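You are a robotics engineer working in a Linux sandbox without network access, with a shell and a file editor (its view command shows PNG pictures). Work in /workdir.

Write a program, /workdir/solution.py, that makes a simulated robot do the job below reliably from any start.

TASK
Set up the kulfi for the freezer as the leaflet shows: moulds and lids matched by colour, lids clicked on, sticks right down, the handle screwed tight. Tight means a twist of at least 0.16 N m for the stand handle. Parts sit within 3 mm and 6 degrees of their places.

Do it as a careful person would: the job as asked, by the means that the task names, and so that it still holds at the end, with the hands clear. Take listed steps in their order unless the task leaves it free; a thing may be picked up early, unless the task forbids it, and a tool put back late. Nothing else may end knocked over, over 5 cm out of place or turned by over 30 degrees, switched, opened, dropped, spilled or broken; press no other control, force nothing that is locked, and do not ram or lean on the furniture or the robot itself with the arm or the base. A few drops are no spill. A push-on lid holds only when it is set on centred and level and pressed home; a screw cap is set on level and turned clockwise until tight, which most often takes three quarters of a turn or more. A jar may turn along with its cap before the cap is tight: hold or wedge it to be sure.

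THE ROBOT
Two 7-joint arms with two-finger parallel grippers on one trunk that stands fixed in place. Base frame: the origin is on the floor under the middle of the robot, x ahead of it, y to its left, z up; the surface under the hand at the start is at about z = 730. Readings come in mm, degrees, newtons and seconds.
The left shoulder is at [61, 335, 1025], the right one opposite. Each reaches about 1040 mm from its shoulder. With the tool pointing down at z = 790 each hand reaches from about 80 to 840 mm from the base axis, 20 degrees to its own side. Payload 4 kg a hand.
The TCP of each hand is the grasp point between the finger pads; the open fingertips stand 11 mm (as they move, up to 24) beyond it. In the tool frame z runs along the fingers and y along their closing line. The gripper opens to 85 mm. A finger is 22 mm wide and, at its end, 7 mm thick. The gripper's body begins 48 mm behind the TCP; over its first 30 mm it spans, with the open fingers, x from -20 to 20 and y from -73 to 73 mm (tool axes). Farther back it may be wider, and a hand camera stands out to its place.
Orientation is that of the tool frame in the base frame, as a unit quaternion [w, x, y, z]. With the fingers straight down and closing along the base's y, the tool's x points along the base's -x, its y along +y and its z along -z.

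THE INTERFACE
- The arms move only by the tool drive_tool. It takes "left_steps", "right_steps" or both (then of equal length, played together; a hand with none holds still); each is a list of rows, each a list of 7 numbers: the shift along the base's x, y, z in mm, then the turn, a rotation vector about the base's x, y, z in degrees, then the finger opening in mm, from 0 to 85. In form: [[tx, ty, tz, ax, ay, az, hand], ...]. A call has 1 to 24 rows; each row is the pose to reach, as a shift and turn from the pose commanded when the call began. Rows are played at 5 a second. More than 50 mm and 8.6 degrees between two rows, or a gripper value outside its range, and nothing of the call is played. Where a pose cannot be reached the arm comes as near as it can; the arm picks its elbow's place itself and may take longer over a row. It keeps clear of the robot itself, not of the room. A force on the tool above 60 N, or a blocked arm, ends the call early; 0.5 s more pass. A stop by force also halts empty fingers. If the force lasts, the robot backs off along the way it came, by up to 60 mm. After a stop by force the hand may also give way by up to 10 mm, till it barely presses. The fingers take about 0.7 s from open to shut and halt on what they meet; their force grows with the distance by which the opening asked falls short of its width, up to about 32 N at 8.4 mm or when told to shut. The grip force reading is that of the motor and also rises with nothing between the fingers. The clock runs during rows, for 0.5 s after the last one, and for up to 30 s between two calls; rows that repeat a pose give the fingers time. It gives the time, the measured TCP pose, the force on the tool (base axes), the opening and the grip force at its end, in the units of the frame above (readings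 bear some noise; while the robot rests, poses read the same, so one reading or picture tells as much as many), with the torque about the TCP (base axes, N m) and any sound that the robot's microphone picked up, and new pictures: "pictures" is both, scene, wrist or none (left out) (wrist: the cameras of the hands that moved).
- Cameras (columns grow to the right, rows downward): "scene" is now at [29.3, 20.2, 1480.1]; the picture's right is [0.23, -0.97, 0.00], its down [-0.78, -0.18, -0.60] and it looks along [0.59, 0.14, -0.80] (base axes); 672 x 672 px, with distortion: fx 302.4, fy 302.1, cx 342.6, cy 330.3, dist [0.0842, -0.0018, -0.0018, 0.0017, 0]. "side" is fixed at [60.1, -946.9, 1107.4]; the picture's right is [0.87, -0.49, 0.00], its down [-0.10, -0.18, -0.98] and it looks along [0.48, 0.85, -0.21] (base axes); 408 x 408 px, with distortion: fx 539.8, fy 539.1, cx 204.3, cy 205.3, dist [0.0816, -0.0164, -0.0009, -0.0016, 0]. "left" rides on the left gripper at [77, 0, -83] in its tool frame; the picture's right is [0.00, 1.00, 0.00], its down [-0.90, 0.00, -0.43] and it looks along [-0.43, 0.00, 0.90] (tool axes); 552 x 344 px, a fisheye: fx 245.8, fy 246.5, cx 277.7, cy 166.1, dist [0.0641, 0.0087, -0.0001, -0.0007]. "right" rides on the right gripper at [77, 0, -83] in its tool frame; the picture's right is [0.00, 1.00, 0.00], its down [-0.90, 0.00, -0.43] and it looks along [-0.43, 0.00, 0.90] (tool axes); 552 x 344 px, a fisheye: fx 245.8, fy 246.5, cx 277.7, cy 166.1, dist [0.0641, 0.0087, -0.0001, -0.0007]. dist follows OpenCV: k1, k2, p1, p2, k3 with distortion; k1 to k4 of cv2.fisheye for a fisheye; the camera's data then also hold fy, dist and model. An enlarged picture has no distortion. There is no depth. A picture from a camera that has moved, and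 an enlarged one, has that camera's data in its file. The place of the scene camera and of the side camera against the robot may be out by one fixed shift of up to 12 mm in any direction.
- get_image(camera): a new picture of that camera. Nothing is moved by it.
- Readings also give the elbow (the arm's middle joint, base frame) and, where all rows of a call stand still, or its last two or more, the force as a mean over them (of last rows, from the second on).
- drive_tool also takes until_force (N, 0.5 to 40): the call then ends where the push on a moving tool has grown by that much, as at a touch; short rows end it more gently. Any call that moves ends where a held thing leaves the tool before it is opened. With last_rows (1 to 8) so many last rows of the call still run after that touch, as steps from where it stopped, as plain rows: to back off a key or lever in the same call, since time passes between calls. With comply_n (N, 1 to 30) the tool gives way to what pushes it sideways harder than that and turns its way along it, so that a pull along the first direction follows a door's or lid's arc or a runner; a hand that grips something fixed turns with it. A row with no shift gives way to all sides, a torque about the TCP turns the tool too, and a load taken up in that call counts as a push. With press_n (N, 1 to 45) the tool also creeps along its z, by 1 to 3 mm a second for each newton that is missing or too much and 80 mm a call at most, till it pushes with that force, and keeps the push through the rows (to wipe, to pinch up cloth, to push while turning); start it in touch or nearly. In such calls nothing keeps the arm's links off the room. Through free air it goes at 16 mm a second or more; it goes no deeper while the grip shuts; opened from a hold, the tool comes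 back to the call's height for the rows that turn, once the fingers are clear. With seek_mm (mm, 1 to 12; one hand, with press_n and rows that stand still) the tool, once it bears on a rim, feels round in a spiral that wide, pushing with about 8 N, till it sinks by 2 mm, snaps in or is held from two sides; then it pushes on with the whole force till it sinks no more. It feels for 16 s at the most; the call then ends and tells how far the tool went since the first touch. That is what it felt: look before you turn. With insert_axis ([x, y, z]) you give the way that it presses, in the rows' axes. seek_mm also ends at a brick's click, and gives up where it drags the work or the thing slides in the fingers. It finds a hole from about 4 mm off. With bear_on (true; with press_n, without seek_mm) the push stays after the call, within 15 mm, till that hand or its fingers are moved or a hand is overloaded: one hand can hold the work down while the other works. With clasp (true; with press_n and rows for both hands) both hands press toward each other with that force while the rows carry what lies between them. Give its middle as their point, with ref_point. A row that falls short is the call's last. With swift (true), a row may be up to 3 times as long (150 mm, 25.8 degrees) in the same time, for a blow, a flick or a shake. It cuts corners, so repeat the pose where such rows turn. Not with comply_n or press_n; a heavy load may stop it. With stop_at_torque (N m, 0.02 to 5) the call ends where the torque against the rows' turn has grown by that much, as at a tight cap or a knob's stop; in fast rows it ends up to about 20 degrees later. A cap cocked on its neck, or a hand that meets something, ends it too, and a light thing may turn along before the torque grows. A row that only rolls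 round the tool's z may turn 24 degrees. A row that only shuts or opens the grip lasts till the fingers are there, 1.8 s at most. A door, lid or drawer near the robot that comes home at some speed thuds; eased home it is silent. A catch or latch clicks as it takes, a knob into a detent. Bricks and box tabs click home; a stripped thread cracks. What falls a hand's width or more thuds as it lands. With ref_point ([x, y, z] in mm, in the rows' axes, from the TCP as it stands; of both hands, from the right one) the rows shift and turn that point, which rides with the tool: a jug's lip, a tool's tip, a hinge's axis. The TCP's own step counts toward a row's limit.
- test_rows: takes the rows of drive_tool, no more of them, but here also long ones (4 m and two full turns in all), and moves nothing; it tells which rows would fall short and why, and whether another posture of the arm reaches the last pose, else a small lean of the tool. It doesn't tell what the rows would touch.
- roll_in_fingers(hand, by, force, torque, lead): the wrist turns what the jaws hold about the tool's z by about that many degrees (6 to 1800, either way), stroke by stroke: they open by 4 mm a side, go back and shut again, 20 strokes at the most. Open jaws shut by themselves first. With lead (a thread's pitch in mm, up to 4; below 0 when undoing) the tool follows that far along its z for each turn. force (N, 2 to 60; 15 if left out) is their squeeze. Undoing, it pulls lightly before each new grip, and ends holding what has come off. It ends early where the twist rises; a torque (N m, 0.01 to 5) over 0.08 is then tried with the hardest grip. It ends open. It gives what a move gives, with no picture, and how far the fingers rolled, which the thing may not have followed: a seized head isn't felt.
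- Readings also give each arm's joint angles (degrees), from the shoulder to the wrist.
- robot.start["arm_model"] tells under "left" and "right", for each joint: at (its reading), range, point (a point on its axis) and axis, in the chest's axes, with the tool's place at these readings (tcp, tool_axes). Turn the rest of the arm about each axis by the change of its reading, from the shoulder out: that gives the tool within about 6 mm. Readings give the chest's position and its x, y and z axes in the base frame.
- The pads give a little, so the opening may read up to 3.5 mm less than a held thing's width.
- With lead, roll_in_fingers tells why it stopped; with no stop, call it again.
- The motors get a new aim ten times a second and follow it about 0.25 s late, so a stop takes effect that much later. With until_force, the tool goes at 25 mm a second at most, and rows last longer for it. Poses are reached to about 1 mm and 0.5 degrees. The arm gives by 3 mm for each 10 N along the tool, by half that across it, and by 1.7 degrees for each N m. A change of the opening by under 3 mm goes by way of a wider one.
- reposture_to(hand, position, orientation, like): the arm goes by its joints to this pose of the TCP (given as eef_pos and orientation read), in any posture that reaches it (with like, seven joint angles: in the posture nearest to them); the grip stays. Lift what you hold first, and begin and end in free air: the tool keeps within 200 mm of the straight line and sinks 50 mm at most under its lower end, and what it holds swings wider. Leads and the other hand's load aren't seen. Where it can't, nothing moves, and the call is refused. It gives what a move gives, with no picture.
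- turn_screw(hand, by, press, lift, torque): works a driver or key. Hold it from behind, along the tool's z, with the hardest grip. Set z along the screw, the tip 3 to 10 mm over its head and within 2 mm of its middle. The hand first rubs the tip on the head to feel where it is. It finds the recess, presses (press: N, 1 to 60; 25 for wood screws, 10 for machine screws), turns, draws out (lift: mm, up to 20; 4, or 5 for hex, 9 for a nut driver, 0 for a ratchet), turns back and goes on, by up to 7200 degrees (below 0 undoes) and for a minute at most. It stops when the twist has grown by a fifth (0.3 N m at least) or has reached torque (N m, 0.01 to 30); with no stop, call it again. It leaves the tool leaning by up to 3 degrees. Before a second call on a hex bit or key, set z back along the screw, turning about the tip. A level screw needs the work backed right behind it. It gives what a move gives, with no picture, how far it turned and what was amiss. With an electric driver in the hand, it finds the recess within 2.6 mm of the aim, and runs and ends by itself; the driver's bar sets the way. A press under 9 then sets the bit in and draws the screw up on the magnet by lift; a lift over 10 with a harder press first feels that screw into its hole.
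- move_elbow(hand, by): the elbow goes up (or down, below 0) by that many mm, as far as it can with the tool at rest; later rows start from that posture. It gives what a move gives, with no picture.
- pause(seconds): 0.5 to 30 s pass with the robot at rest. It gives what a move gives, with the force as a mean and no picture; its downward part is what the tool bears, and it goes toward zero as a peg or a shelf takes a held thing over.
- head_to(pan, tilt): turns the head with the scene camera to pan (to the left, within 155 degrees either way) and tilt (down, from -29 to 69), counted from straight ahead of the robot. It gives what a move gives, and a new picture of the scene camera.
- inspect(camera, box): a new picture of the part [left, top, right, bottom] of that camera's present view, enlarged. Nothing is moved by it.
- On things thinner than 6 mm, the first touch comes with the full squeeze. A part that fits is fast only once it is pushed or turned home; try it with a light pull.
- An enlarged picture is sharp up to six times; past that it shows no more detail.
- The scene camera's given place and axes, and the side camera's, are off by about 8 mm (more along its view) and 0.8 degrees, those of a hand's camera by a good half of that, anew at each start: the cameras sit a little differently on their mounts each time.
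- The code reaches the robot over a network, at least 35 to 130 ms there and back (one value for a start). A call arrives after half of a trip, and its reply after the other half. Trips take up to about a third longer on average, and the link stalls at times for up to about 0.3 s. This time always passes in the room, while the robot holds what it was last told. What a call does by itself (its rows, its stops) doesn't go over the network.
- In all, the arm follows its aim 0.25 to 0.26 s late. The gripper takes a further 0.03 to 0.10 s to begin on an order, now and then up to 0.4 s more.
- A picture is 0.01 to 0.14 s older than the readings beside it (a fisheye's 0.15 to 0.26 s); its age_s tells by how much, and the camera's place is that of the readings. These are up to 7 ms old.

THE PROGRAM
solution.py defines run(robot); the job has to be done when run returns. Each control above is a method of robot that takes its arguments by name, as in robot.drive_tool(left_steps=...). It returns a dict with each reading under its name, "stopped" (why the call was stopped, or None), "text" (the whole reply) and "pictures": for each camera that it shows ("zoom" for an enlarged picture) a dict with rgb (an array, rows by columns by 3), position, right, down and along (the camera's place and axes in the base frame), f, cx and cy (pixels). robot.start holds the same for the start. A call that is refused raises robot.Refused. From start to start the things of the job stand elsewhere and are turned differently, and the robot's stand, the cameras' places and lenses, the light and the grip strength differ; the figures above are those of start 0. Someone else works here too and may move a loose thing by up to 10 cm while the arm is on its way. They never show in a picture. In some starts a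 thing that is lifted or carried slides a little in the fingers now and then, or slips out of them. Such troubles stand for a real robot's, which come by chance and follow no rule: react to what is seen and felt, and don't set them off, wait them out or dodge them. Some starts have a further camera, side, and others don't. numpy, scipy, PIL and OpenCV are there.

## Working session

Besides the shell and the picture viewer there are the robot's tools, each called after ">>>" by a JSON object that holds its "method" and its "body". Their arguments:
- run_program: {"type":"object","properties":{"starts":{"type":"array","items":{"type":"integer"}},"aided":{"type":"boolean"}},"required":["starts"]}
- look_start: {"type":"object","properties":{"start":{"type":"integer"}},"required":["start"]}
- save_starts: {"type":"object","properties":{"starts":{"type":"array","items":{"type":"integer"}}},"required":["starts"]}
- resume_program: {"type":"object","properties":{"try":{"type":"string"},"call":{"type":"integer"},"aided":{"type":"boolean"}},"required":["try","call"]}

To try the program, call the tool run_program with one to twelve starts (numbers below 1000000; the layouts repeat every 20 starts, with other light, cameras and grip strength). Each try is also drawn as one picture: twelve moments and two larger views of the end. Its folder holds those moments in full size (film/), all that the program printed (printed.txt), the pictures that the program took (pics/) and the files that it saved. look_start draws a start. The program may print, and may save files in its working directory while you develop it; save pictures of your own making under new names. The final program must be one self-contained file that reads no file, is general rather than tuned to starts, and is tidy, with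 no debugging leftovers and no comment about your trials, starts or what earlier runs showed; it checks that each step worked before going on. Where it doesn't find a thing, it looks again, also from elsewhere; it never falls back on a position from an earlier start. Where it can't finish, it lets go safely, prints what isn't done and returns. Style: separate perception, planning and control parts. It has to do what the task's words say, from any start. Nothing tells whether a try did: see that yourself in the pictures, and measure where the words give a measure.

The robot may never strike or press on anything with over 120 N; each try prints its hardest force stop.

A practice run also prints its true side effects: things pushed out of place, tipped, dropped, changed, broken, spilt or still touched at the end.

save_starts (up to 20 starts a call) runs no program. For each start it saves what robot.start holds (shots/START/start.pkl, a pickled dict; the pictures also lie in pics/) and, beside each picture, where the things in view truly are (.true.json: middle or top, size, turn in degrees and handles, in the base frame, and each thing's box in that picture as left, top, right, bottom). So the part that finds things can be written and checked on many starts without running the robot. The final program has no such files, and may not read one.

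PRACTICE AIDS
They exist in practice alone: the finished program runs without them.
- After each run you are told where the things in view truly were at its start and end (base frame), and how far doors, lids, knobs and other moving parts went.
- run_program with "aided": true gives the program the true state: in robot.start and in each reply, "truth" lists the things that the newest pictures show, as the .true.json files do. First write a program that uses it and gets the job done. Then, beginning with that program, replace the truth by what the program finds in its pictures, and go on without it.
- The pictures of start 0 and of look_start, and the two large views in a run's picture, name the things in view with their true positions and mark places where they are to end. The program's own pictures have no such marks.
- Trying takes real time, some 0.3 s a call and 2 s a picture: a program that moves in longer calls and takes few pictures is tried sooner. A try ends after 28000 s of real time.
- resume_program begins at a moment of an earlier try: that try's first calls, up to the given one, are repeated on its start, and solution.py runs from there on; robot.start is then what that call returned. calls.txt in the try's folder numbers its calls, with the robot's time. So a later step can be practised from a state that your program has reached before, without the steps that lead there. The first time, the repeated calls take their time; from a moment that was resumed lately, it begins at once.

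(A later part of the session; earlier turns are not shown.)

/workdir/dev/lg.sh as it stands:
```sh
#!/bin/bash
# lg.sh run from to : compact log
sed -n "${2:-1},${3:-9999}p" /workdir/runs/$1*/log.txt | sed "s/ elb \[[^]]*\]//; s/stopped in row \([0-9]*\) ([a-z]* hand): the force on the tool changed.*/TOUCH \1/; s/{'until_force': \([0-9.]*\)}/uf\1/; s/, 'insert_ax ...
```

>>> {"method": "run_program", "body": {"starts": [53,54,55,56,57,58,59,60,61,62], "aided": false}}

```text
start 53: the program ran to its end; ended at 822 s after 353 calls; force stops 0; side effects: none; picture: runs/039_start53/film.png
truly, at the start (base frame, mm): kulfi stand middle [690.0, 140.0, 764.0], turned -90.0 degrees; green kulfi mould middle [728.0, 394.0, 774.0], turned -149.0 degrees; kulfi stick middle [537.0, -22.0, 798.0], turned -85.0 degrees; orange kulfi mould middle [560.0, 290.0, 779.0], turned -90.0 degrees; kulfi stick middle [540.0, -58.0, 798.0], turned -85.0 degrees; pink kulfi mould middle [622.0, 589.0, 774.0], turned -126.0 degrees; kulfi stick middle [543.0, -94.0, 798.0], turned -85.0 degrees; green kulfi mould middle [560.0, 368.0, 779.0], turned -90.0 degrees; kulfi stick middle [546.0, -130.0, 798.0], turned -85.0 degrees; orange kulfi mould middle [719.0, 295.0, 774.0], turned 71.0 degrees; kulfi stick middle [550.0, -166.0, 798.0], turned -85.0 degrees; pink kulfi mould middle [569.0, 514.0, 774.0], turned 70.0 degrees; kulfi stick middle [553.0, -202.0, 798.0], turned -85.0 degrees; green mould lid middle [622.0, -191.0, 739.0], turned 84.0 degrees; orange mould lid middle [647.0, -118.0, 739.0], turned 105.0 degrees; pink mould lid middle [748.0, -20.0, 739.0], turned -93.0 degrees
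truly, at the end (base frame, mm): kulfi stand middle [691.0, 139.0, 764.0], turned -91.0 degrees; green kulfi mould middle [690.0, 77.0, 779.0], turned -177.0 degrees; kulfi stick middle [691.0, 203.0, 822.0], turned -12.0 degrees; orange kulfi mould middle [745.0, 108.0, 779.0], turned -44.0 degrees; kulfi stick middle [635.0, 109.0, 822.0], turned -67.0 degrees; pink kulfi mould middle [636.0, 109.0, 779.0], turned 157.0 degrees; kulfi stick middle [636.0, 171.0, 822.0], turned -30.0 degrees; green kulfi mould middle [691.0, 203.0, 779.0], turned -97.0 degrees; kulfi stick middle [689.0, 77.0, 822.0], turned -54.0 degrees; orange kulfi mould middle [636.0, 171.0, 779.0], turned 58.0 degrees; kulfi stick middle [745.0, 170.0, 822.0], turned -43.0 degrees; pink kulfi mould middle [745.0, 170.0, 779.0], turned 36.0 degrees; kulfi stick middle [744.0, 108.0, 822.0], turned -58.0 degrees; green mould lid middle [690.0, 77.0, 823.0], turned 143.0 degrees; orange mould lid middle [745.0, 108.0, 823.0], turned 113.0 degrees; pink mould lid middle [745.0, 170.0, 823.0], turned -119.0 degrees
Mishap: the fingers did not close on the pink lid
Done. The handle is tightened to 0.46 N m.

start 54: the program ran to its end; ended at 751 s after 345 calls; force stops 0; side effects: none; picture: runs/039_start54/film.png
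truly, at the start (base frame, mm): kulfi stand middle [749.0, 154.0, 764.0], turned -87.0 degrees; green kulfi mould middle [780.0, 337.0, 774.0], turned 149.0 degrees; kulfi stick middle [602.0, -14.0, 798.0], turned -93.0 degrees; orange kulfi mould middle [603.0, 226.0, 774.0], turned -166.0 degrees; kulfi stick middle [600.0, -50.0, 798.0], turned -93.0 degrees; pink kulfi mould middle [751.0, 520.0, 774.0], turned 22.0 degrees; kulfi stick middle [598.0, -86.0, 798.0], turned -93.0 degrees; green kulfi mould middle [610.0, 368.0, 779.0], turned -90.0 degrees; kulfi stick middle [597.0, -122.0, 798.0], turned -93.0 degrees; orange kulfi mould middle [700.0, 290.0, 779.0], turned -90.0 degrees; kulfi stick middle [595.0, -158.0, 798.0], turned -93.0 degrees; pink kulfi mould middle [767.0, 453.0, 774.0], turned -98.0 degrees; kulfi stick middle [593.0, -194.0, 798.0], turned -93.0 degrees; green mould lid middle [724.0, -177.0, 739.0], turned -11.0 degrees; orange mould lid middle [730.0, -102.0, 739.0], turned -97.0 degrees; pink mould lid middle [787.0, 8.0, 739.0], turned 174.0 degrees
truly, at the end (base frame, mm): kulfi stand middle [751.0, 154.0, 764.0], turned -88.0 degrees; green kulfi mould middle [749.0, 218.0, 779.0], turned 138.0 degrees; kulfi stick middle [697.0, 122.0, 822.0], turned -80.0 degrees; orange kulfi mould middle [694.0, 183.0, 779.0], turned -169.0 degrees; kulfi stick middle [694.0, 184.0, 822.0], turned -41.0 degrees; pink kulfi mould middle [805.0, 187.0, 779.0], turned -45.0 degrees; kulfi stick middle [748.0, 217.0, 822.0], turned -46.0 degrees; green kulfi mould middle [754.0, 92.0, 779.0], turned -113.0 degrees; kulfi stick middle [754.0, 93.0, 822.0], turned -53.0 degrees; orange kulfi mould middle [806.0, 125.0, 779.0], turned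 -92.0 degrees; kulfi stick middle [806.0, 126.0, 822.0], turned -37.0 degrees; pink kulfi mould middle [697.0, 122.0, 779.0], turned -117.0 degrees; kulfi stick middle [804.0, 187.0, 822.0], turned -60.0 degrees; green mould lid middle [749.0, 218.0, 823.0], turned 16.0 degrees; orange mould lid middle [806.0, 125.0, 823.0], turned -90.0 degrees; pink mould lid middle [697.0, 122.0, 823.0], turned 134.0 degrees
Done. The handle is tightened to 0.37 N m.

start 55: the program ran to its end; ended at 731 s after 332 calls; force stops 0; side effects: none; picture: runs/039_start55/film.png
truly, at the start (base frame, mm): kulfi stand middle [746.0, 193.0, 764.0], turned -91.0 degrees; green kulfi mould middle [684.0, 419.0, 779.0], turned -98.0 degrees; kulfi stick middle [615.0, 24.0, 798.0], turned -89.0 degrees; orange kulfi mould middle [585.0, 353.0, 779.0], turned -98.0 degrees; kulfi stick middle [616.0, -12.0, 798.0], turned -89.0 degrees; pink kulfi mould middle [677.0, 601.0, 774.0], turned -73.0 degrees; kulfi stick middle [616.0, -49.0, 798.0], turned -89.0 degrees; green kulfi mould middle [595.0, 431.0, 779.0], turned -98.0 degrees; kulfi stick middle [616.0, -84.0, 798.0], turned -89.0 degrees; orange kulfi mould middle [770.0, 360.0, 774.0], turned 77.0 degrees; kulfi stick middle [617.0, -120.0, 798.0], turned -89.0 degrees; pink kulfi mould middle [770.0, 601.0, 774.0], turned 179.0 degrees; kulfi stick middle [617.0, -157.0, 798.0], turned -89.0 degrees; green mould lid middle [704.0, -142.0, 739.0], turned 164.0 degrees; orange mould lid middle [688.0, -46.0, 739.0], turned -159.0 degrees; pink mould lid middle [822.0, 32.0, 739.0], turned -168.0 degrees
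truly, at the end (base frame, mm): kulfi stand middle [748.0, 192.0, 764.0], turned -92.0 degrees; green kulfi mould middle [746.0, 129.0, 779.0], turned -122.0 degrees; kulfi stick middle [694.0, 225.0, 822.0], turned -71.0 degrees; orange kulfi mould middle [801.0, 160.0, 779.0], turned -54.0 degrees; kulfi stick middle [692.0, 162.0, 822.0], turned -33.0 degrees; pink kulfi mould middle [692.0, 162.0, 779.0], turned -152.0 degrees; kulfi stick middle [801.0, 159.0, 822.0], turned -68.0 degrees; green kulfi mould middle [749.0, 256.0, 779.0], turned -135.0 degrees; kulfi stick middle [749.0, 255.0, 822.0], turned -40.0 degrees; orange kulfi mould middle [695.0, 225.0, 779.0], turned 65.0 degrees; kulfi stick middle [803.0, 222.0, 822.0], turned -39.0 degrees; pink kulfi mould middle [803.0, 222.0, 779.0], turned 150.0 degrees; kulfi stick middle [746.0, 128.0, 822.0], turned -65.0 degrees; green mould lid middle [749.0, 256.0, 823.0], turned -146.0 degrees; orange mould lid middle [695.0, 225.0, 823.0], turned 148.0 degrees; pink mould lid middle [803.0, 222.0, 823.0], turned 154.0 degrees
Done. The handle is tightened to 0.51 N m.

start 56: the program ran to its end; ended at 887 s after 388 calls; force stops 0; side effects: none; picture: runs/039_start56/film.png
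truly, at the start (base frame, mm): kulfi stand middle [605.0, 243.0, 764.0], turned 5.0 degrees; green kulfi mould middle [710.0, 432.0, 774.0], turned -45.0 degrees; kulfi stick middle [540.0, 69.0, 798.0], turned -88.0 degrees; orange kulfi mould middle [537.0, 411.0, 779.0], turned -94.0 degrees; kulfi stick middle [542.0, 33.0, 798.0], turned -88.0 degrees; pink kulfi mould middle [547.0, 567.0, 779.0], turned -94.0 degrees; kulfi stick middle [543.0, -3.0, 798.0], turned -88.0 degrees; green kulfi mould middle [542.0, 489.0, 779.0], turned -94.0 degrees; kulfi stick middle [544.0, -39.0, 798.0], turned -88.0 degrees; orange kulfi mould middle [627.0, 405.0, 779.0], turned -94.0 degrees; kulfi stick middle [545.0, -75.0, 798.0], turned -88.0 degrees; pink kulfi mould middle [677.0, 634.0, 774.0], turned 157.0 degrees; kulfi stick middle [546.0, -111.0, 798.0], turned -88.0 degrees; green mould lid middle [690.0, -74.0, 739.0], turned -108.0 degrees; orange mould lid middle [641.0, 0.0, 739.0], turned -175.0 degrees; pink mould lid middle [757.0, 92.0, 739.0], turned -10.0 degrees
truly, at the end (base frame, mm): kulfi stand middle [607.0, 243.0, 764.0], turned 4.0 degrees; green kulfi mould middle [669.0, 247.0, 779.0], turned -58.0 degrees; kulfi stick middle [543.0, 239.0, 822.0], turned -44.0 degrees; orange kulfi mould middle [634.0, 301.0, 779.0], turned -116.0 degrees; kulfi stick middle [644.0, 191.0, 822.0], turned -29.0 degrees; pink kulfi mould middle [572.0, 294.0, 779.0], turned -124.0 degrees; kulfi stick middle [571.0, 294.0, 822.0], turned -37.0 degrees; green kulfi mould middle [544.0, 239.0, 779.0], turned 178.0 degrees; kulfi stick middle [579.0, 185.0, 822.0], turned -65.0 degrees; orange kulfi mould middle [579.0, 186.0, 779.0], turned -129.0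 degrees; kulfi stick middle [633.0, 301.0, 822.0], turned -20.0 degrees; pink kulfi mould middle [643.0, 191.0, 779.0], turned 158.0 degrees; kulfi stick middle [669.0, 247.0, 822.0], turned -51.0 degrees; green mould lid middle [544.0, 239.0, 823.0], turned -97.0 degrees; orange mould lid middle [634.0, 301.0, 823.0], turned -129.0 degrees; pink mould lid middle [643.0, 191.0, 823.0], turned -14.0 degrees
Mishap: the stick slipped out of the left hand
Done. The handle is tightened to 0.45 N m.

start 57: the program ran to its end; ended at 711 s after 323 calls; force stops 0; side effects: none; picture: runs/039_start57/film.png
truly, at the start (base frame, mm): kulfi stand middle [690.0, 140.0, 764.0], turned -90.0 degrees; green kulfi mould middle [650.0, 368.0, 779.0], turned -90.0 degrees; kulfi stick middle [548.0, -19.0, 798.0], turned -92.0 degrees; orange kulfi mould middle [549.0, 176.0, 774.0], turned -159.0 degrees; kulfi stick middle [546.0, -55.0, 798.0], turned -92.0 degrees; pink kulfi mould middle [633.0, 538.0, 774.0], turned 26.0 degrees; kulfi stick middle [545.0, -91.0, 798.0], turned -92.0 degrees; green kulfi mould middle [560.0, 368.0, 779.0], turned -90.0 degrees; kulfi stick middle [543.0, -127.0, 798.0], turned -92.0 degrees; orange kulfi mould middle [692.0, 273.0, 774.0], turned -100.0 degrees; kulfi stick middle [542.0, -163.0, 798.0], turned -92.0 degrees; pink kulfi mould middle [754.0, 371.0, 774.0], turned 165.0 degrees; kulfi stick middle [540.0, -199.0, 798.0], turned -92.0 degrees; green mould lid middle [725.0, -182.0, 739.0], turned 113.0 degrees; orange mould lid middle [631.0, -136.0, 739.0], turned -167.0 degrees; pink mould lid middle [741.0, 3.0, 739.0], turned -152.0 degrees
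truly, at the end (base frame, mm): kulfi stand middle [691.0, 139.0, 764.0], turned -90.0 degrees; green kulfi mould middle [690.0, 76.0, 779.0], turned -114.0 degrees; kulfi stick middle [635.0, 172.0, 822.0], turned -42.0 degrees; orange kulfi mould middle [745.0, 107.0, 779.0], turned -99.0 degrees; kulfi stick middle [690.0, 75.0, 822.0], turned -74.0 degrees; pink kulfi mould middle [637.0, 109.0, 779.0], turned -15.0 degrees; kulfi stick middle [691.0, 203.0, 822.0], turned -43.0 degrees; green kulfi mould middle [692.0, 203.0, 779.0], turned -106.0 degrees; kulfi stick middle [636.0, 108.0, 822.0], turned -61.0 degrees; orange kulfi mould middle [636.0, 171.0, 779.0], turned -10.0 degrees; kulfi stick middle [747.0, 171.0, 822.0], turned -39.0 degrees; pink kulfi mould middle [747.0, 171.0, 779.0], turned 149.0 degrees; kulfi stick middle [746.0, 106.0, 822.0], turned -62.0 degrees; green mould lid middle [690.0, 76.0, 823.0], turned 136.0 degrees; orange mould lid middle [636.0, 171.0, 823.0], turned 146.0 degrees; pink mould lid middle [637.0, 109.0, 823.0], turned -121.0 degrees
Done. The handle is tightened to 0.41 N m.

start 58: the program ran to its end; ended at 842 s after 387 calls; force stops 0; side effects: none; picture: runs/039_start58/film.png
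truly, at the start (base frame, mm): kulfi stand middle [715.0, 207.0, 764.0], turned -95.0 degrees; green kulfi mould middle [644.0, 425.0, 779.0], turned -88.0 degrees; kulfi stick middle [553.0, 24.0, 798.0], turned -93.0 degrees; orange kulfi mould middle [557.0, 259.0, 774.0], turned 76.0 degrees; kulfi stick middle [551.0, -12.0, 798.0], turned -93.0 degrees; pink kulfi mould middle [546.0, 540.0, 774.0], turned 176.0 degrees; kulfi stick middle [549.0, -48.0, 798.0], turned -93.0 degrees; green kulfi mould middle [554.0, 422.0, 779.0], turned -88.0 degrees; kulfi stick middle [547.0, -84.0, 798.0], turned -93.0 degrees; orange kulfi mould middle [759.0, 407.0, 774.0], turned 93.0 degrees; kulfi stick middle [546.0, -120.0, 798.0], turned -93.0 degrees; pink kulfi mould middle [667.0, 572.0, 774.0], turned 119.0 degrees; kulfi stick middle [544.0, -156.0, 798.0], turned -93.0 degrees; green mould lid middle [641.0, -129.0, 739.0], turned 140.0 degrees; orange mould lid middle [617.0, -45.0, 739.0], turned -177.0 degrees; pink mould lid middle [778.0, 32.0, 739.0], turned 163.0 degrees
truly, at the end (base frame, mm): kulfi stand middle [717.0, 208.0, 764.0], turned -95.0 degrees; green kulfi mould middle [722.0, 270.0, 779.0], turned -103.0 degrees; kulfi stick middle [721.0, 269.0, 822.0], turned -37.0 degrees; orange kulfi mould middle [768.0, 172.0, 779.0], turned 151.0 degrees; kulfi stick middle [773.0, 234.0, 822.0], turned -64.0 degrees; pink kulfi mould middle [659.0, 182.0, 779.0], turned 99.0 degrees; kulfi stick middle [659.0, 181.0, 822.0], turned -51.0 degrees; green kulfi mould middle [711.0, 145.0, 779.0], turned -115.0 degrees; kulfi stick middle [710.0, 145.0, 822.0], turned -68.0 degrees; orange kulfi mould middle [665.0, 244.0, 779.0], turned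 78.0 degrees; kulfi stick middle [664.0, 244.0, 822.0], turned -39.0 degrees; pink kulfi mould middle [773.0, 234.0, 779.0], turned 89.0 degrees; kulfi stick middle [769.0, 171.0, 822.0], turned -61.0 degrees; green mould lid middle [711.0, 145.0, 823.0], turned -179.0 degrees; orange mould lid middle [665.0, 244.0, 823.0], turned -111.0 degrees; pink mould lid middle [773.0, 234.0, 823.0], turned 138.0 degrees
Mishap: the place for the stick cannot be made out
Done. The handle is tightened to 0.52 N m.

start 59: the program ran to its end; ended at 797 s after 353 calls; force stops 0; side effects: none; picture: runs/039_start59/film.png
truly, at the start (base frame, mm): kulfi stand middle [690.0, 240.0, 764.0], turned -90.0 degrees; green kulfi mould middle [705.0, 512.0, 774.0], turned 15.0 degrees; kulfi stick middle [572.0, 68.0, 798.0], turned -87.0 degrees; orange kulfi mould middle [512.0, 393.0, 774.0], turned -95.0 degrees; kulfi stick middle [574.0, 32.0, 798.0], turned -87.0 degrees; pink kulfi mould middle [620.0, 622.0, 774.0], turned 84.0 degrees; kulfi stick middle [576.0, -4.0, 798.0], turned -87.0 degrees; green kulfi mould middle [515.0, 479.0, 774.0], turned 164.0 degrees; kulfi stick middle [578.0, -39.0, 798.0], turned -87.0 degrees; orange kulfi mould middle [718.0, 387.0, 774.0], turned -96.0 degrees; kulfi stick middle [580.0, -75.0, 798.0], turned -87.0 degrees; pink kulfi mould middle [789.0, 589.0, 774.0], turned 36.0 degrees; kulfi stick middle [582.0, -111.0, 798.0], turned -87.0 degrees; green mould lid middle [668.0, -65.0, 739.0], turned 18.0 degrees; orange mould lid middle [672.0, 6.0, 739.0], turned -176.0 degrees; pink mould lid middle [736.0, 105.0, 739.0], turned -177.0 degrees
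truly, at the end (base frame, mm): kulfi stand middle [691.0, 240.0, 764.0], turned -90.0 degrees; green kulfi mould middle [691.0, 177.0, 779.0], turned -14.0 degrees; kulfi stick middle [744.0, 271.0, 822.0], turned -64.0 degrees; orange kulfi mould middle [636.0, 272.0, 779.0], turned -110.0 degrees; kulfi stick middle [691.0, 304.0, 822.0], turned -19.0 degrees; pink kulfi mould middle [745.0, 271.0, 779.0], turned 12.0 degrees; kulfi stick middle [635.0, 209.0, 822.0], turned -26.0 degrees; green kulfi mould middle [691.0, 304.0, 779.0], turned 144.0 degrees; kulfi stick middle [691.0, 177.0, 822.0], turned -45.0 degrees; orange kulfi mould middle [744.0, 210.0, 779.0], turned -119.0 degrees; kulfi stick middle [635.0, 272.0, 822.0], turned -46.0 degrees; pink kulfi mould middle [636.0, 208.0, 779.0], turned -36.0 degrees; kulfi stick middle [744.0, 209.0, 822.0], turned -57.0 degrees; green mould lid middle [691.0, 177.0, 823.0], turned 37.0 degrees; orange mould lid middle [744.0, 210.0, 823.0], turned -127.0 degrees; pink mould lid middle [745.0, 271.0, 823.0], turned 86.0 degrees
Mishap: the left hand does not get down to the green lid
Done. The handle is tightened to 0.36 N m.

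start 60: the program ran to its end; ended at 991 s after 430 calls; force stops 0; side effects: none; picture: runs/039_start60/film.png
truly, at the start (base frame, mm): kulfi stand middle [721.0, 145.0, 764.0], turned 9.0 degrees; green kulfi mould middle [772.0, 306.0, 774.0], turned -155.0 degrees; kulfi stick middle [542.0, -19.0, 798.0], turned -84.0 degrees; orange kulfi mould middle [522.0, 311.0, 774.0], turned 8.0 degrees; kulfi stick middle [546.0, -55.0, 798.0], turned -84.0 degrees; pink kulfi mould middle [603.0, 582.0, 774.0], turned 21.0 degrees; kulfi stick middle [549.0, -91.0, 798.0], turned -84.0 degrees; green kulfi mould middle [560.0, 368.0, 779.0], turned -90.0 degrees; kulfi stick middle [553.0, -127.0, 798.0], turned -84.0 degrees; orange kulfi mould middle [650.0, 290.0, 779.0], turned -90.0 degrees; kulfi stick middle [556.0, -162.0, 798.0], turned -84.0 degrees; pink kulfi mould middle [794.0, 434.0, 774.0], turned -21.0 degrees; kulfi stick middle [560.0, -198.0, 798.0], turned -84.0 degrees; green mould lid middle [646.0, -167.0, 739.0], turned -171.0 degrees; orange mould lid middle [674.0, -86.0, 739.0], turned 165.0 degrees; pink mould lid middle [776.0, -11.0, 739.0], turned -37.0 degrees
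truly, at the end (base frame, mm): kulfi stand middle [722.0, 145.0, 764.0], turned 8.0 degrees; green kulfi mould middle [660.0, 135.0, 779.0], turned -175.0 degrees; kulfi stick middle [745.0, 203.0, 822.0], turned -57.0 degrees; orange kulfi mould middle [745.0, 203.0, 779.0], turned 4.0 degrees; kulfi stick middle [661.0, 136.0, 822.0], turned -25.0 degrees; pink kulfi mould middle [684.0, 195.0, 779.0], turned 24.0 degrees; kulfi stick middle [683.0, 194.0, 822.0], turned -69.0 degrees; green kulfi mould middle [783.0, 155.0, 779.0], turned -109.0 degrees; kulfi stick middle [697.0, 86.0, 822.0], turned -54.0 degrees; orange kulfi mould middle [698.0, 86.0, 779.0], turned -108.0 degrees; kulfi stick middle [761.0, 96.0, 822.0], turned -49.0 degrees; pink kulfi mould middle [762.0, 95.0, 779.0], turned 2.0 degrees; kulfi stick middle [783.0, 155.0, 822.0], turned -53.0 degrees; green mould lid middle [783.0, 155.0, 823.0], turned 175.0 degrees; orange mould lid middle [698.0, 86.0, 823.0], turned 165.0 degrees; pink mould lid middle [684.0, 195.0, 823.0], turned -55.0 degrees
Mishap: the orange lid is no longer where it was seen
Mishap: the pink lid slipped out of the left hand
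Mishap: the green lid slipped out of the right hand
Done. The handle is tightened to 0.43 N m.

start 61: the program ran to its end; ended at 735 s after 317 calls; force stops 0; side effects: none; picture: runs/039_start61/film.png
truly, at the start (base frame, mm): kulfi stand middle [690.0, 253.0, 764.0], turned -87.0 degrees; green kulfi mould middle [753.0, 452.0, 774.0], turned -180.0 degrees; kulfi stick middle [552.0, 101.0, 798.0], turned -90.0 degrees; orange kulfi mould middle [517.0, 408.0, 774.0], turned -79.0 degrees; kulfi stick middle [552.0, 65.0, 798.0], turned -90.0 degrees; pink kulfi mould middle [521.0, 568.0, 774.0], turned 178.0 degrees; kulfi stick middle [552.0, 29.0, 798.0], turned -90.0 degrees; green kulfi mould middle [560.0, 468.0, 779.0], turned -90.0 degrees; kulfi stick middle [551.0, -7.0, 798.0], turned -90.0 degrees; orange kulfi mould middle [650.0, 390.0, 779.0], turned -90.0 degrees; kulfi stick middle [551.0, -43.0, 798.0], turned -90.0 degrees; pink kulfi mould middle [724.0, 577.0, 774.0], turned 75.0 degrees; kulfi stick middle [551.0, -79.0, 798.0], turned -90.0 degrees; green mould lid middle [706.0, -91.0, 739.0], turned 165.0 degrees; orange mould lid middle [672.0, 17.0, 739.0], turned 147.0 degrees; pink mould lid middle [741.0, 102.0, 739.0], turned 163.0 degrees
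truly, at the end (base frame, mm): kulfi stand middle [691.0, 253.0, 764.0], turned -88.0 degrees; green kulfi mould middle [693.0, 191.0, 779.0], turned 156.0 degrees; kulfi stick middle [693.0, 190.0, 822.0], turned -37.0 degrees; orange kulfi mould middle [635.0, 282.0, 779.0], turned -94.0 degrees; kulfi stick middle [747.0, 224.0, 822.0], turned -71.0 degrees; pink kulfi mould middle [638.0, 220.0, 779.0], turned 100.0 degrees; kulfi stick middle [635.0, 282.0, 822.0], turned -16.0 degrees; green kulfi mould middle [688.0, 315.0, 779.0], turned -106.0 degrees; kulfi stick middle [688.0, 314.0, 822.0], turned -8.0 degrees; orange kulfi mould middle [747.0, 224.0, 779.0], turned -45.0 degrees; kulfi stick middle [638.0, 219.0, 822.0], turned -45.0 degrees; pink kulfi mould middle [744.0, 286.0, 779.0], turned 50.0 degrees; kulfi stick middle [744.0, 286.0, 822.0], turned -54.0 degrees; green mould lid middle [693.0, 191.0, 823.0], turned -175.0 degrees; orange mould lid middle [747.0, 224.0, 823.0], turned 176.0 degrees; pink mould lid middle [744.0, 286.0, 823.0], turned 138.0 degrees
Done. The handle is tightened to 0.34 N m.

start 62: the program ran to its end; ended at 773 s after 338 calls; force stops 0; side effects: none; picture: runs/039_start62/film.png
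truly, at the start (base frame, mm): kulfi stand middle [694.0, 95.0, 764.0], turned -91.0 degrees; green kulfi mould middle [650.0, 318.0, 779.0], turned -90.0 degrees; kulfi stick middle [544.0, -69.0, 798.0], turned -87.0 degrees; orange kulfi mould middle [545.0, 160.0, 774.0], turned 106.0 degrees; kulfi stick middle [546.0, -105.0, 798.0], turned -87.0 degrees; pink kulfi mould middle [530.0, 484.0, 774.0], turned 147.0 degrees; kulfi stick middle [549.0, -141.0, 798.0], turned -87.0 degrees; green kulfi mould middle [560.0, 318.0, 779.0], turned -90.0 degrees; kulfi stick middle [551.0, -177.0, 798.0], turned -87.0 degrees; orange kulfi mould middle [717.0, 254.0, 774.0], turned -77.0 degrees; kulfi stick middle [553.0, -212.0, 798.0], turned -87.0 degrees; pink kulfi mould middle [773.0, 369.0, 774.0], turned 30.0 degrees; kulfi stick middle [555.0, -248.0, 798.0], turned -87.0 degrees; green mould lid middle [670.0, -248.0, 739.0], turned -72.0 degrees; orange mould lid middle [633.0, -171.0, 739.0], turned -177.0 degrees; pink mould lid middle [782.0, -63.0, 739.0], turned -53.0 degrees
truly, at the end (base frame, mm): kulfi stand middle [696.0, 94.0, 764.0], turned -92.0 degrees; green kulfi mould middle [692.0, 31.0, 779.0], turned -114.0 degrees; kulfi stick middle [641.0, 127.0, 822.0], turned -58.0 degrees; orange kulfi mould middle [642.0, 127.0, 779.0], turned 99.0 degrees; kulfi stick middle [697.0, 157.0, 822.0], turned -51.0 degrees; pink kulfi mould middle [640.0, 66.0, 779.0], turned 55.0 degrees; kulfi stick middle [692.0, 31.0, 822.0], turned -59.0 degrees; green kulfi mould middle [697.0, 157.0, 779.0], turned -104.0 degrees; kulfi stick middle [751.0, 124.0, 822.0], turned -48.0 degrees; orange kulfi mould middle [748.0, 61.0, 779.0], turned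 -73.0 degrees; kulfi stick middle [748.0, 61.0, 822.0], turned -51.0 degrees; pink kulfi mould middle [751.0, 124.0, 779.0], turned 10.0 degrees; kulfi stick middle [640.0, 66.0, 822.0], turned -63.0 degrees; green mould lid middle [692.0, 31.0, 823.0], turned -50.0 degrees; orange mould lid middle [748.0, 61.0, 823.0], turned 126.0 degrees; pink mould lid middle [640.0, 66.0, 823.0], turned 30.0 degrees
Done. The handle is tightened to 0.34 N m.
```

```bash
cd /workdir; ls runs/039_start60 runs/039_start60/film; ls runs/039_start60/pics | tail -8; tail -12 runs/039_start60/calls.txt | cut -c1-220; for s in 53 54 55 56 57 58 59 60 61 62; do echo "$s: $(ls runs/039_start$s/pics/*.png | wc -l) pics"; done
```

```text
runs/039_start60:
calls.txt
film
film.png
pics
printed.txt
solution.py

runs/039_start60/film:
00_0s.png
01_25s.png
02_95s.png
03_123s.png
04_160s.png
05_228s.png
06_289s.png
07_428s.png
08_534s.png
09_685s.png
10_941s.png
11_991s.png
401_zoom.json
401_zoom.png
402_zoom.json
402_zoom.png
409_zoom.json
409_zoom.png
415_zoom.json
415_zoom.png
419 973.5 s drive_tool
420 974.5 s drive_tool
421 976.6 s drive_tool
422 978.0 s drive_tool
423 979.4 s drive_tool
424 980.8 s drive_tool
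425 982.1 s drive_tool
426 983.5 s drive_tool
427 984.9 s drive_tool
428 986.3 s drive_tool
429 987.5 s drive_tool
430 990.7 s drive_tool
53: 82 pics
54: 74 pics
55: 72 pics
56: 85 pics
57: 72 pics
58: 102 pics
59: 82 pics
60: 104 pics
61: 72 pics
62: 76 pics
```

```bash
cd /workdir; python3 - <<'E'
import glob,cv2,numpy as np
tiles=[];ends=[]
for s in range(53,63):
    p=sorted(glob.glob(f'runs/039_start{s}/pics/*.png'))[-1]
    im=cv2.resize(cv2.imread(p),(400,400),interpolation=cv2.INTER_AREA)
    cv2.putText(im,str(s),(5,25),0,0.8,(0,255,255),2); tiles.append(im)
    f=sorted(glob.glob(f'runs/039_start{s}/film/*.png'))[-1]
    e=cv2.imread(f); print(s,p,f,e.shape)
    ends.append(e)
tiles+= [np.zeros_like(tiles[0])]*2
cv2.imwrite('dev/v/last39.png',np.vstack([np.hstack(tiles[i:i+4]) for i in (0,4,8)]))
E
```

```text
53 runs/039_start53/pics/347_zoom.png runs/039_start53/film/11_822s.png (400, 640, 3)
54 runs/039_start54/pics/320_zoom.png runs/039_start54/film/11_751s.png (400, 640, 3)
55 runs/039_start55/pics/311_zoom.png runs/039_start55/film/11_731s.png (400, 640, 3)
56 runs/039_start56/pics/379_zoom.png runs/039_start56/film/11_887s.png (400, 640, 3)
57 runs/039_start57/pics/317_zoom.png runs/039_start57/film/11_711s.png (400, 640, 3)
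58 runs/039_start58/pics/385_zoom.png runs/039_start58/film/11_842s.png (400, 640, 3)
59 runs/039_start59/pics/352_zoom.png runs/039_start59/film/11_797s.png (400, 640, 3)
60 runs/039_start60/pics/415_zoom.png runs/039_start60/film/11_991s.png (400, 640, 3)
61 runs/039_start61/pics/313_zoom.png runs/039_start61/film/11_735s.png (400, 640, 3)
62 runs/039_start62/pics/333_zoom.png runs/039_start62/film/11_773s.png (400, 640, 3)
```

View /workdir/dev/v/last39.png

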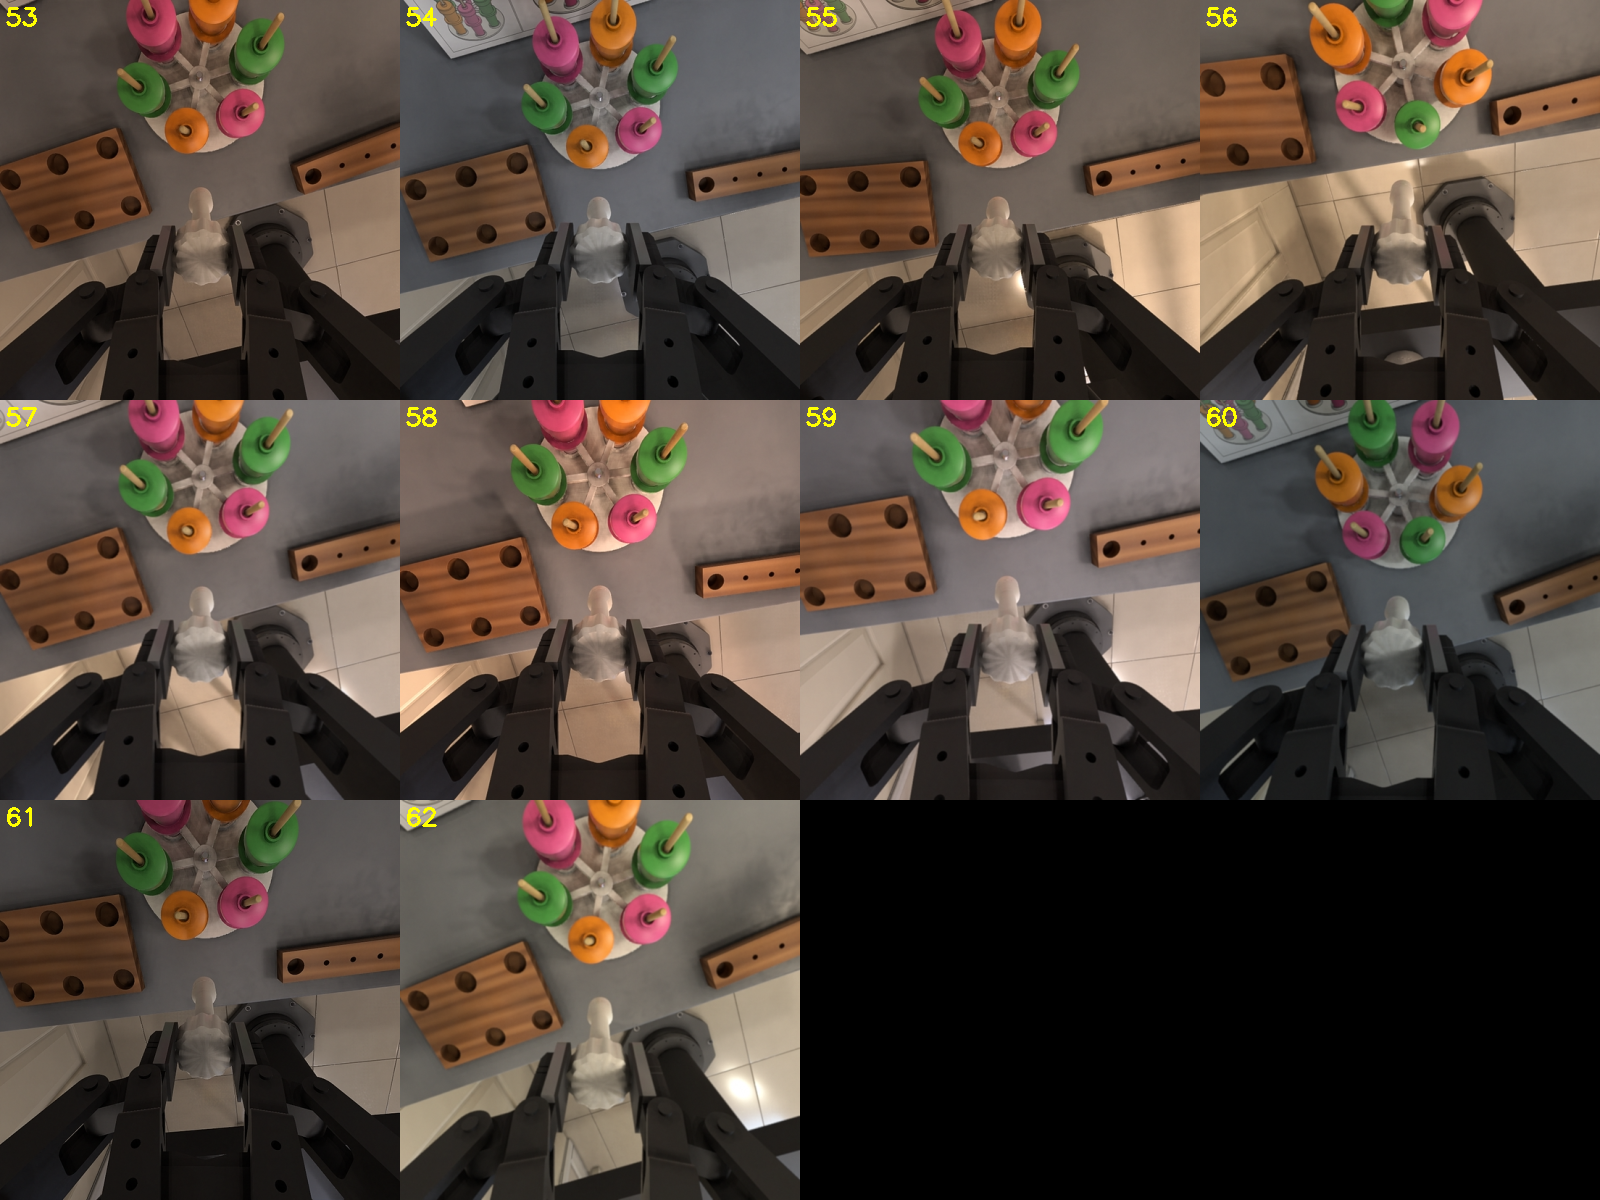

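```bash
cd /workdir; for s in 53 54 55 56 57 58 59 60 61 62; do n=$(grep -n inspect runs/039_start$s/calls.txt | tail -1); echo "$s last picture: $n ; last call: $(tail -1 runs/039_start$s/calls.txt)"; done; head -20 runs/039_start58/calls.txt; ls runs/039_start58/pics/*.png | sed 's/.*\///; s/_zoom.png//' | tr '\n' ' '; echo; cat runs/039_start58/pics/385_zoom.json | head -40; W=200 dev/lg.sh 038_start48 | tail -45
```

```text
53 last picture: 306:306 700.9 s inspect ; last call: 353 822.0 s drive_tool
54 last picture: 279:279 604.6 s inspect ; last call: 345 750.6 s drive_tool
55 last picture: 271:271 592.6 s inspect ; last call: 332 730.5 s drive_tool
56 last picture: 335:335 760.4 s inspect ; last call: 388 886.5 s drive_tool
57 last picture: 277:277 595.5 s inspect ; last call: 323 711.4 s drive_tool
58 last picture: 341:341 725.6 s inspect ; last call: 387 841.5 s drive_tool
59 last picture: 309:309 681.9 s inspect ; last call: 353 797.2 s drive_tool
60 last picture: 369:369 852.9 s inspect ; last call: 430 990.7 s drive_tool
61 last picture: 273:273 620.1 s inspect ; last call: 317 735.3 s drive_tool
62 last picture: 291:291 651.7 s inspect ; last call: 338 772.9 s drive_tool
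1 5.4 s drive_tool
2 6.1 s drive_tool
3 11.5 s drive_tool
4 12.8 s drive_tool
5 12.9 s inspect
6 15.7 s drive_tool
7 15.7 s inspect
8 18.5 s drive_tool
9 18.5 s inspect
10 26.2 s drive_tool
11 26.2 s inspect
12 30.2 s drive_tool
13 30.2 s inspect
14 34.2 s drive_tool
15 34.2 s inspect
16 40.0 s drive_tool
17 43.1 s drive_tool
18 43.1 s inspect
19 45.7 s drive_tool
20 45.8 s inspect
000_left.png 000_right.png 000_scene.png 000_side.png 007 009 012 015 017 020 024 027 029 032 034 037 041 048 055 058 064 072 075 081 088 090 096 103 105 111 118 121 126 134 137 141 149 154 164 169 178 182 190 194 205 209 220 226 227 228 237 242 243 244 253 258 259 260 269 274 275 276 283 289 290 291 301 307 308 309 311 313 314 315 317 319 320 321 323 325 326 327 330 332 333 334 336 343 345 347 351 353 355 358 360 362 365 370 371 372 380 385 
{"position": [651.1, 218.9, 1073.3], "right": [-0.1934, -0.9811, -0.0018], "down": [-0.9461, 0.1861, 0.2652], "along": [-0.2599, 0.0529, -0.9642], "f": 310.6, "cx": 277.3, "cy": 278.3, "age_s": 0.181} 650.2 drive l 23 {'press_n': 9.0, 'stop_at_torque': 0.22} -> [722.6 255.9 908.4 -96.8 9.7 0. ] miss [0.4 1.5 1.5] gap 31.4 F [-1.2 -1.5 9.4] Tz 0.01
 652.2 drive l 1 -> [722.6 255.9 908.5 -96.8 9.7 0. ] miss [ 0.4 1.5 -5.7] gap 43.9 F [ 0.2 -0.1 0.2] Tz 0.01
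 656.2 drive l 14 {'swift': True} -> [722.2 252.8 907.3 83.2 9.6 -0.4] miss [0. 0.7 2.4] gap 43.9 F [0. 0.1 0.3] Tz 0.01
 657.3 drive l 1 -> [722.3 253.6 907.7 83.2 9.6 -0.2] miss [-0.1 -0.3 1.3] gap 31.6 F [0.9 0.9 0.2] Tz -0.03
 662.5 drive l 23 {'press_n': 9.0, 'stop_at_torque': 0.22} -> [722.8 255.8 906.9 -96.7 9.8 -0.1] miss [-0.1 1.9 2.1] gap 31.6 F [-3. -1.6 10.1] Tz 0.02
 664.4 drive l 1 -> [722.8 255.7 906.9 -96.9 9.6 -0.1] miss [-0.1 2. -6.1] gap 43.9 F [ 0.6 0.6 -0.8] Tz 0.01
 668.5 drive l 14 {'swift': True} -> [722.4 254. 908.3 83.3 9.3 -0.4] miss [-0.2 -0.5 0.7] gap 43.9 F [ 0.3 -1. 0.1] Tz -0.02
 669.7 drive l 1 -> [722.4 254.1 908.3 83.3 9.3 -0.4] miss [-0.1 -0.4 0.5] gap 31.8 F [ 0.3 -0.6 0.6] Tz 0.0
 675.0 drive l 23 {'press_n': 9.0, 'stop_at_torque': 0.22} -> [722.9 255.5 907.7 -97.2 9.7 -0.1] miss [-0.2 1.9 1.1] gap 31.8 F [-3.2 -2.2 9.4] Tz 0.02
 676.5 drive l 1 -> [722.9 255.4 907.7 -97.2 9.7 -0.1] miss [-0.2 2. -5.6] gap 43.7 F [ 0.3 -0.3 -0.1] Tz 0.03
 680.6 drive l 14 {'swift': True} -> [722.3 254.1 906.2 83.6 9.5 -0.2] miss [-0.1 -0.6 2.2] gap 43.7 F [-0.1 -0.1 -0.9] Tz 0.02
 681.6 drive l 1 -> [722.5 253.9 906.5 83.6 9.4 -0.2] miss [-0.2 -0.2 1.2] gap 31.8 F [ 0.7 -0.5 0. ] Tz 0.03
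 687.1 drive l 23 {'press_n': 9.0, 'stop_at_torque': 0.22} -> [723. 255.8 905.9 -96.9 9.7 0. ] miss [-0.3 1.6 1.8] gap 31.8 F [-3.2 -1.7 9. ] Tz 0.03
 688.6 drive l 1 -> [723. 255.8 905.9 -96.9 9.7 0. ] miss [-0.3 1.6 -5.4] gap 44.0 F [ 0.2 0.6 -0.1] Tz 0.01
 692.6 drive l 14 {'swift': True} -> [722. 254.9 906.3 83.5 9.2 -0. ] miss [ 0.2 -1.4 1.5] gap 44.0 F [-0.5 0.2 -0.4] Tz 0.0
 693.7 drive l 1 -> [722.4 254.7 906.6 83.4 9.2 -0.2] miss [-0.2 -0.8 0.7] gap 31.9 F [ 1.4 -0.3 -0.6] Tz -0.01
 698.9 drive l 23 {'press_n': 9.0, 'stop_at_torque': 0.22} -> [722.6 255.1 905.8 -96.9 9.7 0. ] miss [0.2 2. 1.5] gap 31.6 F [-0.8 -1.9 9.3] Tz 0.02
 700.4 drive l 1 -> [722.4 255. 905.8 -97. 9.7 0. ] miss [ 0.4 2.1 -5.6] gap 44.0 F [-0.4 0.3 -0.2] Tz -0.02
 704.5 drive l 14 {'swift': True} -> [723.5 254.6 905.4 83.3 9.2 -0.4] miss [-1.3 -1.1 1.8] gap 44.0 F [-0.5 -0.2 -0.9] Tz 0.01
 705.5 drive l 1 -> [722.9 254.4 906.1 83.3 9.2 -0.2] miss [-0.3 -0.5 0.5] gap 32.1 F [-2.5 0.2 0.5] Tz 0.01
 710.8 drive l 23 {'press_n': 9.0, 'stop_at_torque': 0.22} -> [723. 255.6 905.1 -96.6 9.6 -0.3] miss [-0.7 1.6 1.5] gap 32.1 F [-2.8 -2.1 8.7] Tz 0.0
 712.3 drive l 1 -> [723.3 255.6 905.1 -96.6 9.5 -0.2] miss [-1. 1.6 -5.2] gap 43.8 F [-0.4 -0.5 0.2] Tz 0.01
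 716.3 drive l 14 {'swift': True} -> [722.6 254. 904.9 83.2 9.3 -0. ] miss [-0.4 -0.5 1.6] gap 43.8 F [ 0.1 -0.3 0. ] Tz -0.02
 717.6 drive l 1 -> [722.7 254.1 905.1 83.1 9.3 -0. ] miss [-0.4 -0.4 0.9] gap 31.6 F [ 0.3 -0.6 0.4] Tz 0.01
 720.6 drive l 23 {'press_n': 9.0, 'stop_at_torque': 0.22} -> [721.8 255.1 904.8 2.4 9.6 0.1] miss [0.8 2.3 1.2] gap 31.6 F [0.7 1.3 0.4] Tz -0.19 stopped in row 12 (left hand): the torque grew by the
 720.6 >> tighten left -121.79616273749444
 722.1 drive l 4 {'press_n': 9.0} -> [721.9 255.2 904.8 0.9 9.8 -0.1] miss [ 0.8 2.2 -0.2] gap 31.6 F [-1.8 -0.4 8.7] Tz 0.22
 723.5 drive l 4 {'press_n': 9.0} -> [721.9 255.3 904.7 -1.6 9.8 0. ] miss [ 0.9 2.1 -5.1] gap 31.6 F [-2.7 -0.4 7.7] Tz 0.23
 725.0 drive l 4 {'press_n': 9.0} -> [721.9 255.3 904.7 -4.3 9.8 0. ] miss [ 0.9 2.2 -4.6] gap 31.6 F [-1.6 0.2 9. ] Tz 0.26
 726.5 drive l 4 {'press_n': 9.0} -> [721.9 255.4 904.7 -6.7 9.9 0. ] miss [ 1. 2.1 -5.4] gap 31.6 F [-1.6 -0.7 7.2] Tz 0.29
 727.9 drive l 4 {'press_n': 9.0} -> [722.2 255.5 904.7 -8.7 9.9 -0.2] miss [ 0.8 2. -4.3] gap 31.6 F [-2.8 -1. 8.7] Tz 0.43
 727.9 << tighten 
 727.9 << screw 
 729.4 drive l 1 -> [722.1 255.5 904.7 -8.6 9.9 -0.1] miss [ 0.9 2. -5.2] gap 44.2 F [0.5 0.3 0.1] Tz 0.05
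 730.9 drive l 4 -> [721.6 252.6 937.1 -9.7 9.8 0.4] miss [0.5 2.9 2.6] gap 44.2 F [-0.2 0.1 -0.3] Tz -0.02
 730.9 << put_in 
 730.9 >> clear_hands
 731.9 drive l 2 -> [714. 254.3 978.7 -9.7 9.6 0.4] miss [ 0.9 -0.8 -2.2] gap 44.2 F [0.3 0.6 0.2] Tz -0.03
 734.9 drive l 11 -> [ 480.6 431.4 1056.4 0.1 -0.1 0. ] miss [-0.6 -1.4 3.6] gap 44.2 F [0.7 0.4 0.6] Tz 0.02
 734.9 << clear_hands 
 734.9 >> clear_hands
 734.9 << clear_hands 
 734.9 >> clear_hands
 734.9 << clear_hands 
 734.9 real 1114.3848133087158
```

```bash
cd /workdir; python3 - <<'E'
import glob,cv2,numpy as np
def sheet(items,out,cols=5,sz=320):
    t=[]
    for s,n in items:
        im=cv2.resize(cv2.imread(f'runs/039_start{s}/pics/{n:03d}_zoom.png'),(sz,sz),interpolation=cv2.INTER_AREA)
        cv2.putText(im,f'{s}:{n}',(5,22),0,0.7,(0,255,255),2); t.append(im)
    while len(t)%cols: t.append(np.zeros_like(t[0]))
    cv2.imwrite(out,np.vstack([np.hstack(t[i:i+cols]) for i in range(0,len(t),cols)]))
sheet([(58,n) for n in (301,307,308,309,311,313,314,315,317,319,320,321,323,325,326,327,330,332,333,334)],'dev/v/m58.png')
E
for s in 53 59; do ls runs/039_start$s/pics/*.png | sed 's/.*\///; s/_zoom.png//' | tr '\n' ' '; echo; done
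```

```text
000_left.png 000_right.png 000_scene.png 000_side.png 007 009 012 015 017 020 024 027 029 032 034 037 041 048 055 058 064 071 074 080 087 089 095 102 105 111 118 121 126 133 136 140 148 156 158 161 164 166 168 171 173 175 177 182 190 194 202 206 216 220 230 234 245 250 251 252 262 267 268 269 280 285 286 287 296 301 302 303 313 318 319 320 327 333 334 335 342 347 
000_left.png 000_right.png 000_scene.png 000_side.png 007 009 012 015 017 020 024 027 029 032 034 037 041 048 056 059 065 072 074 081 088 090 096 103 106 111 118 121 126 133 136 140 151 155 163 169 171 173 177 179 181 184 186 188 192 196 208 212 220 224 234 238 246 252 253 254 261 267 268 269 278 284 285 286 294 299 300 301 313 318 319 320 331 336 337 338 347 352 
```

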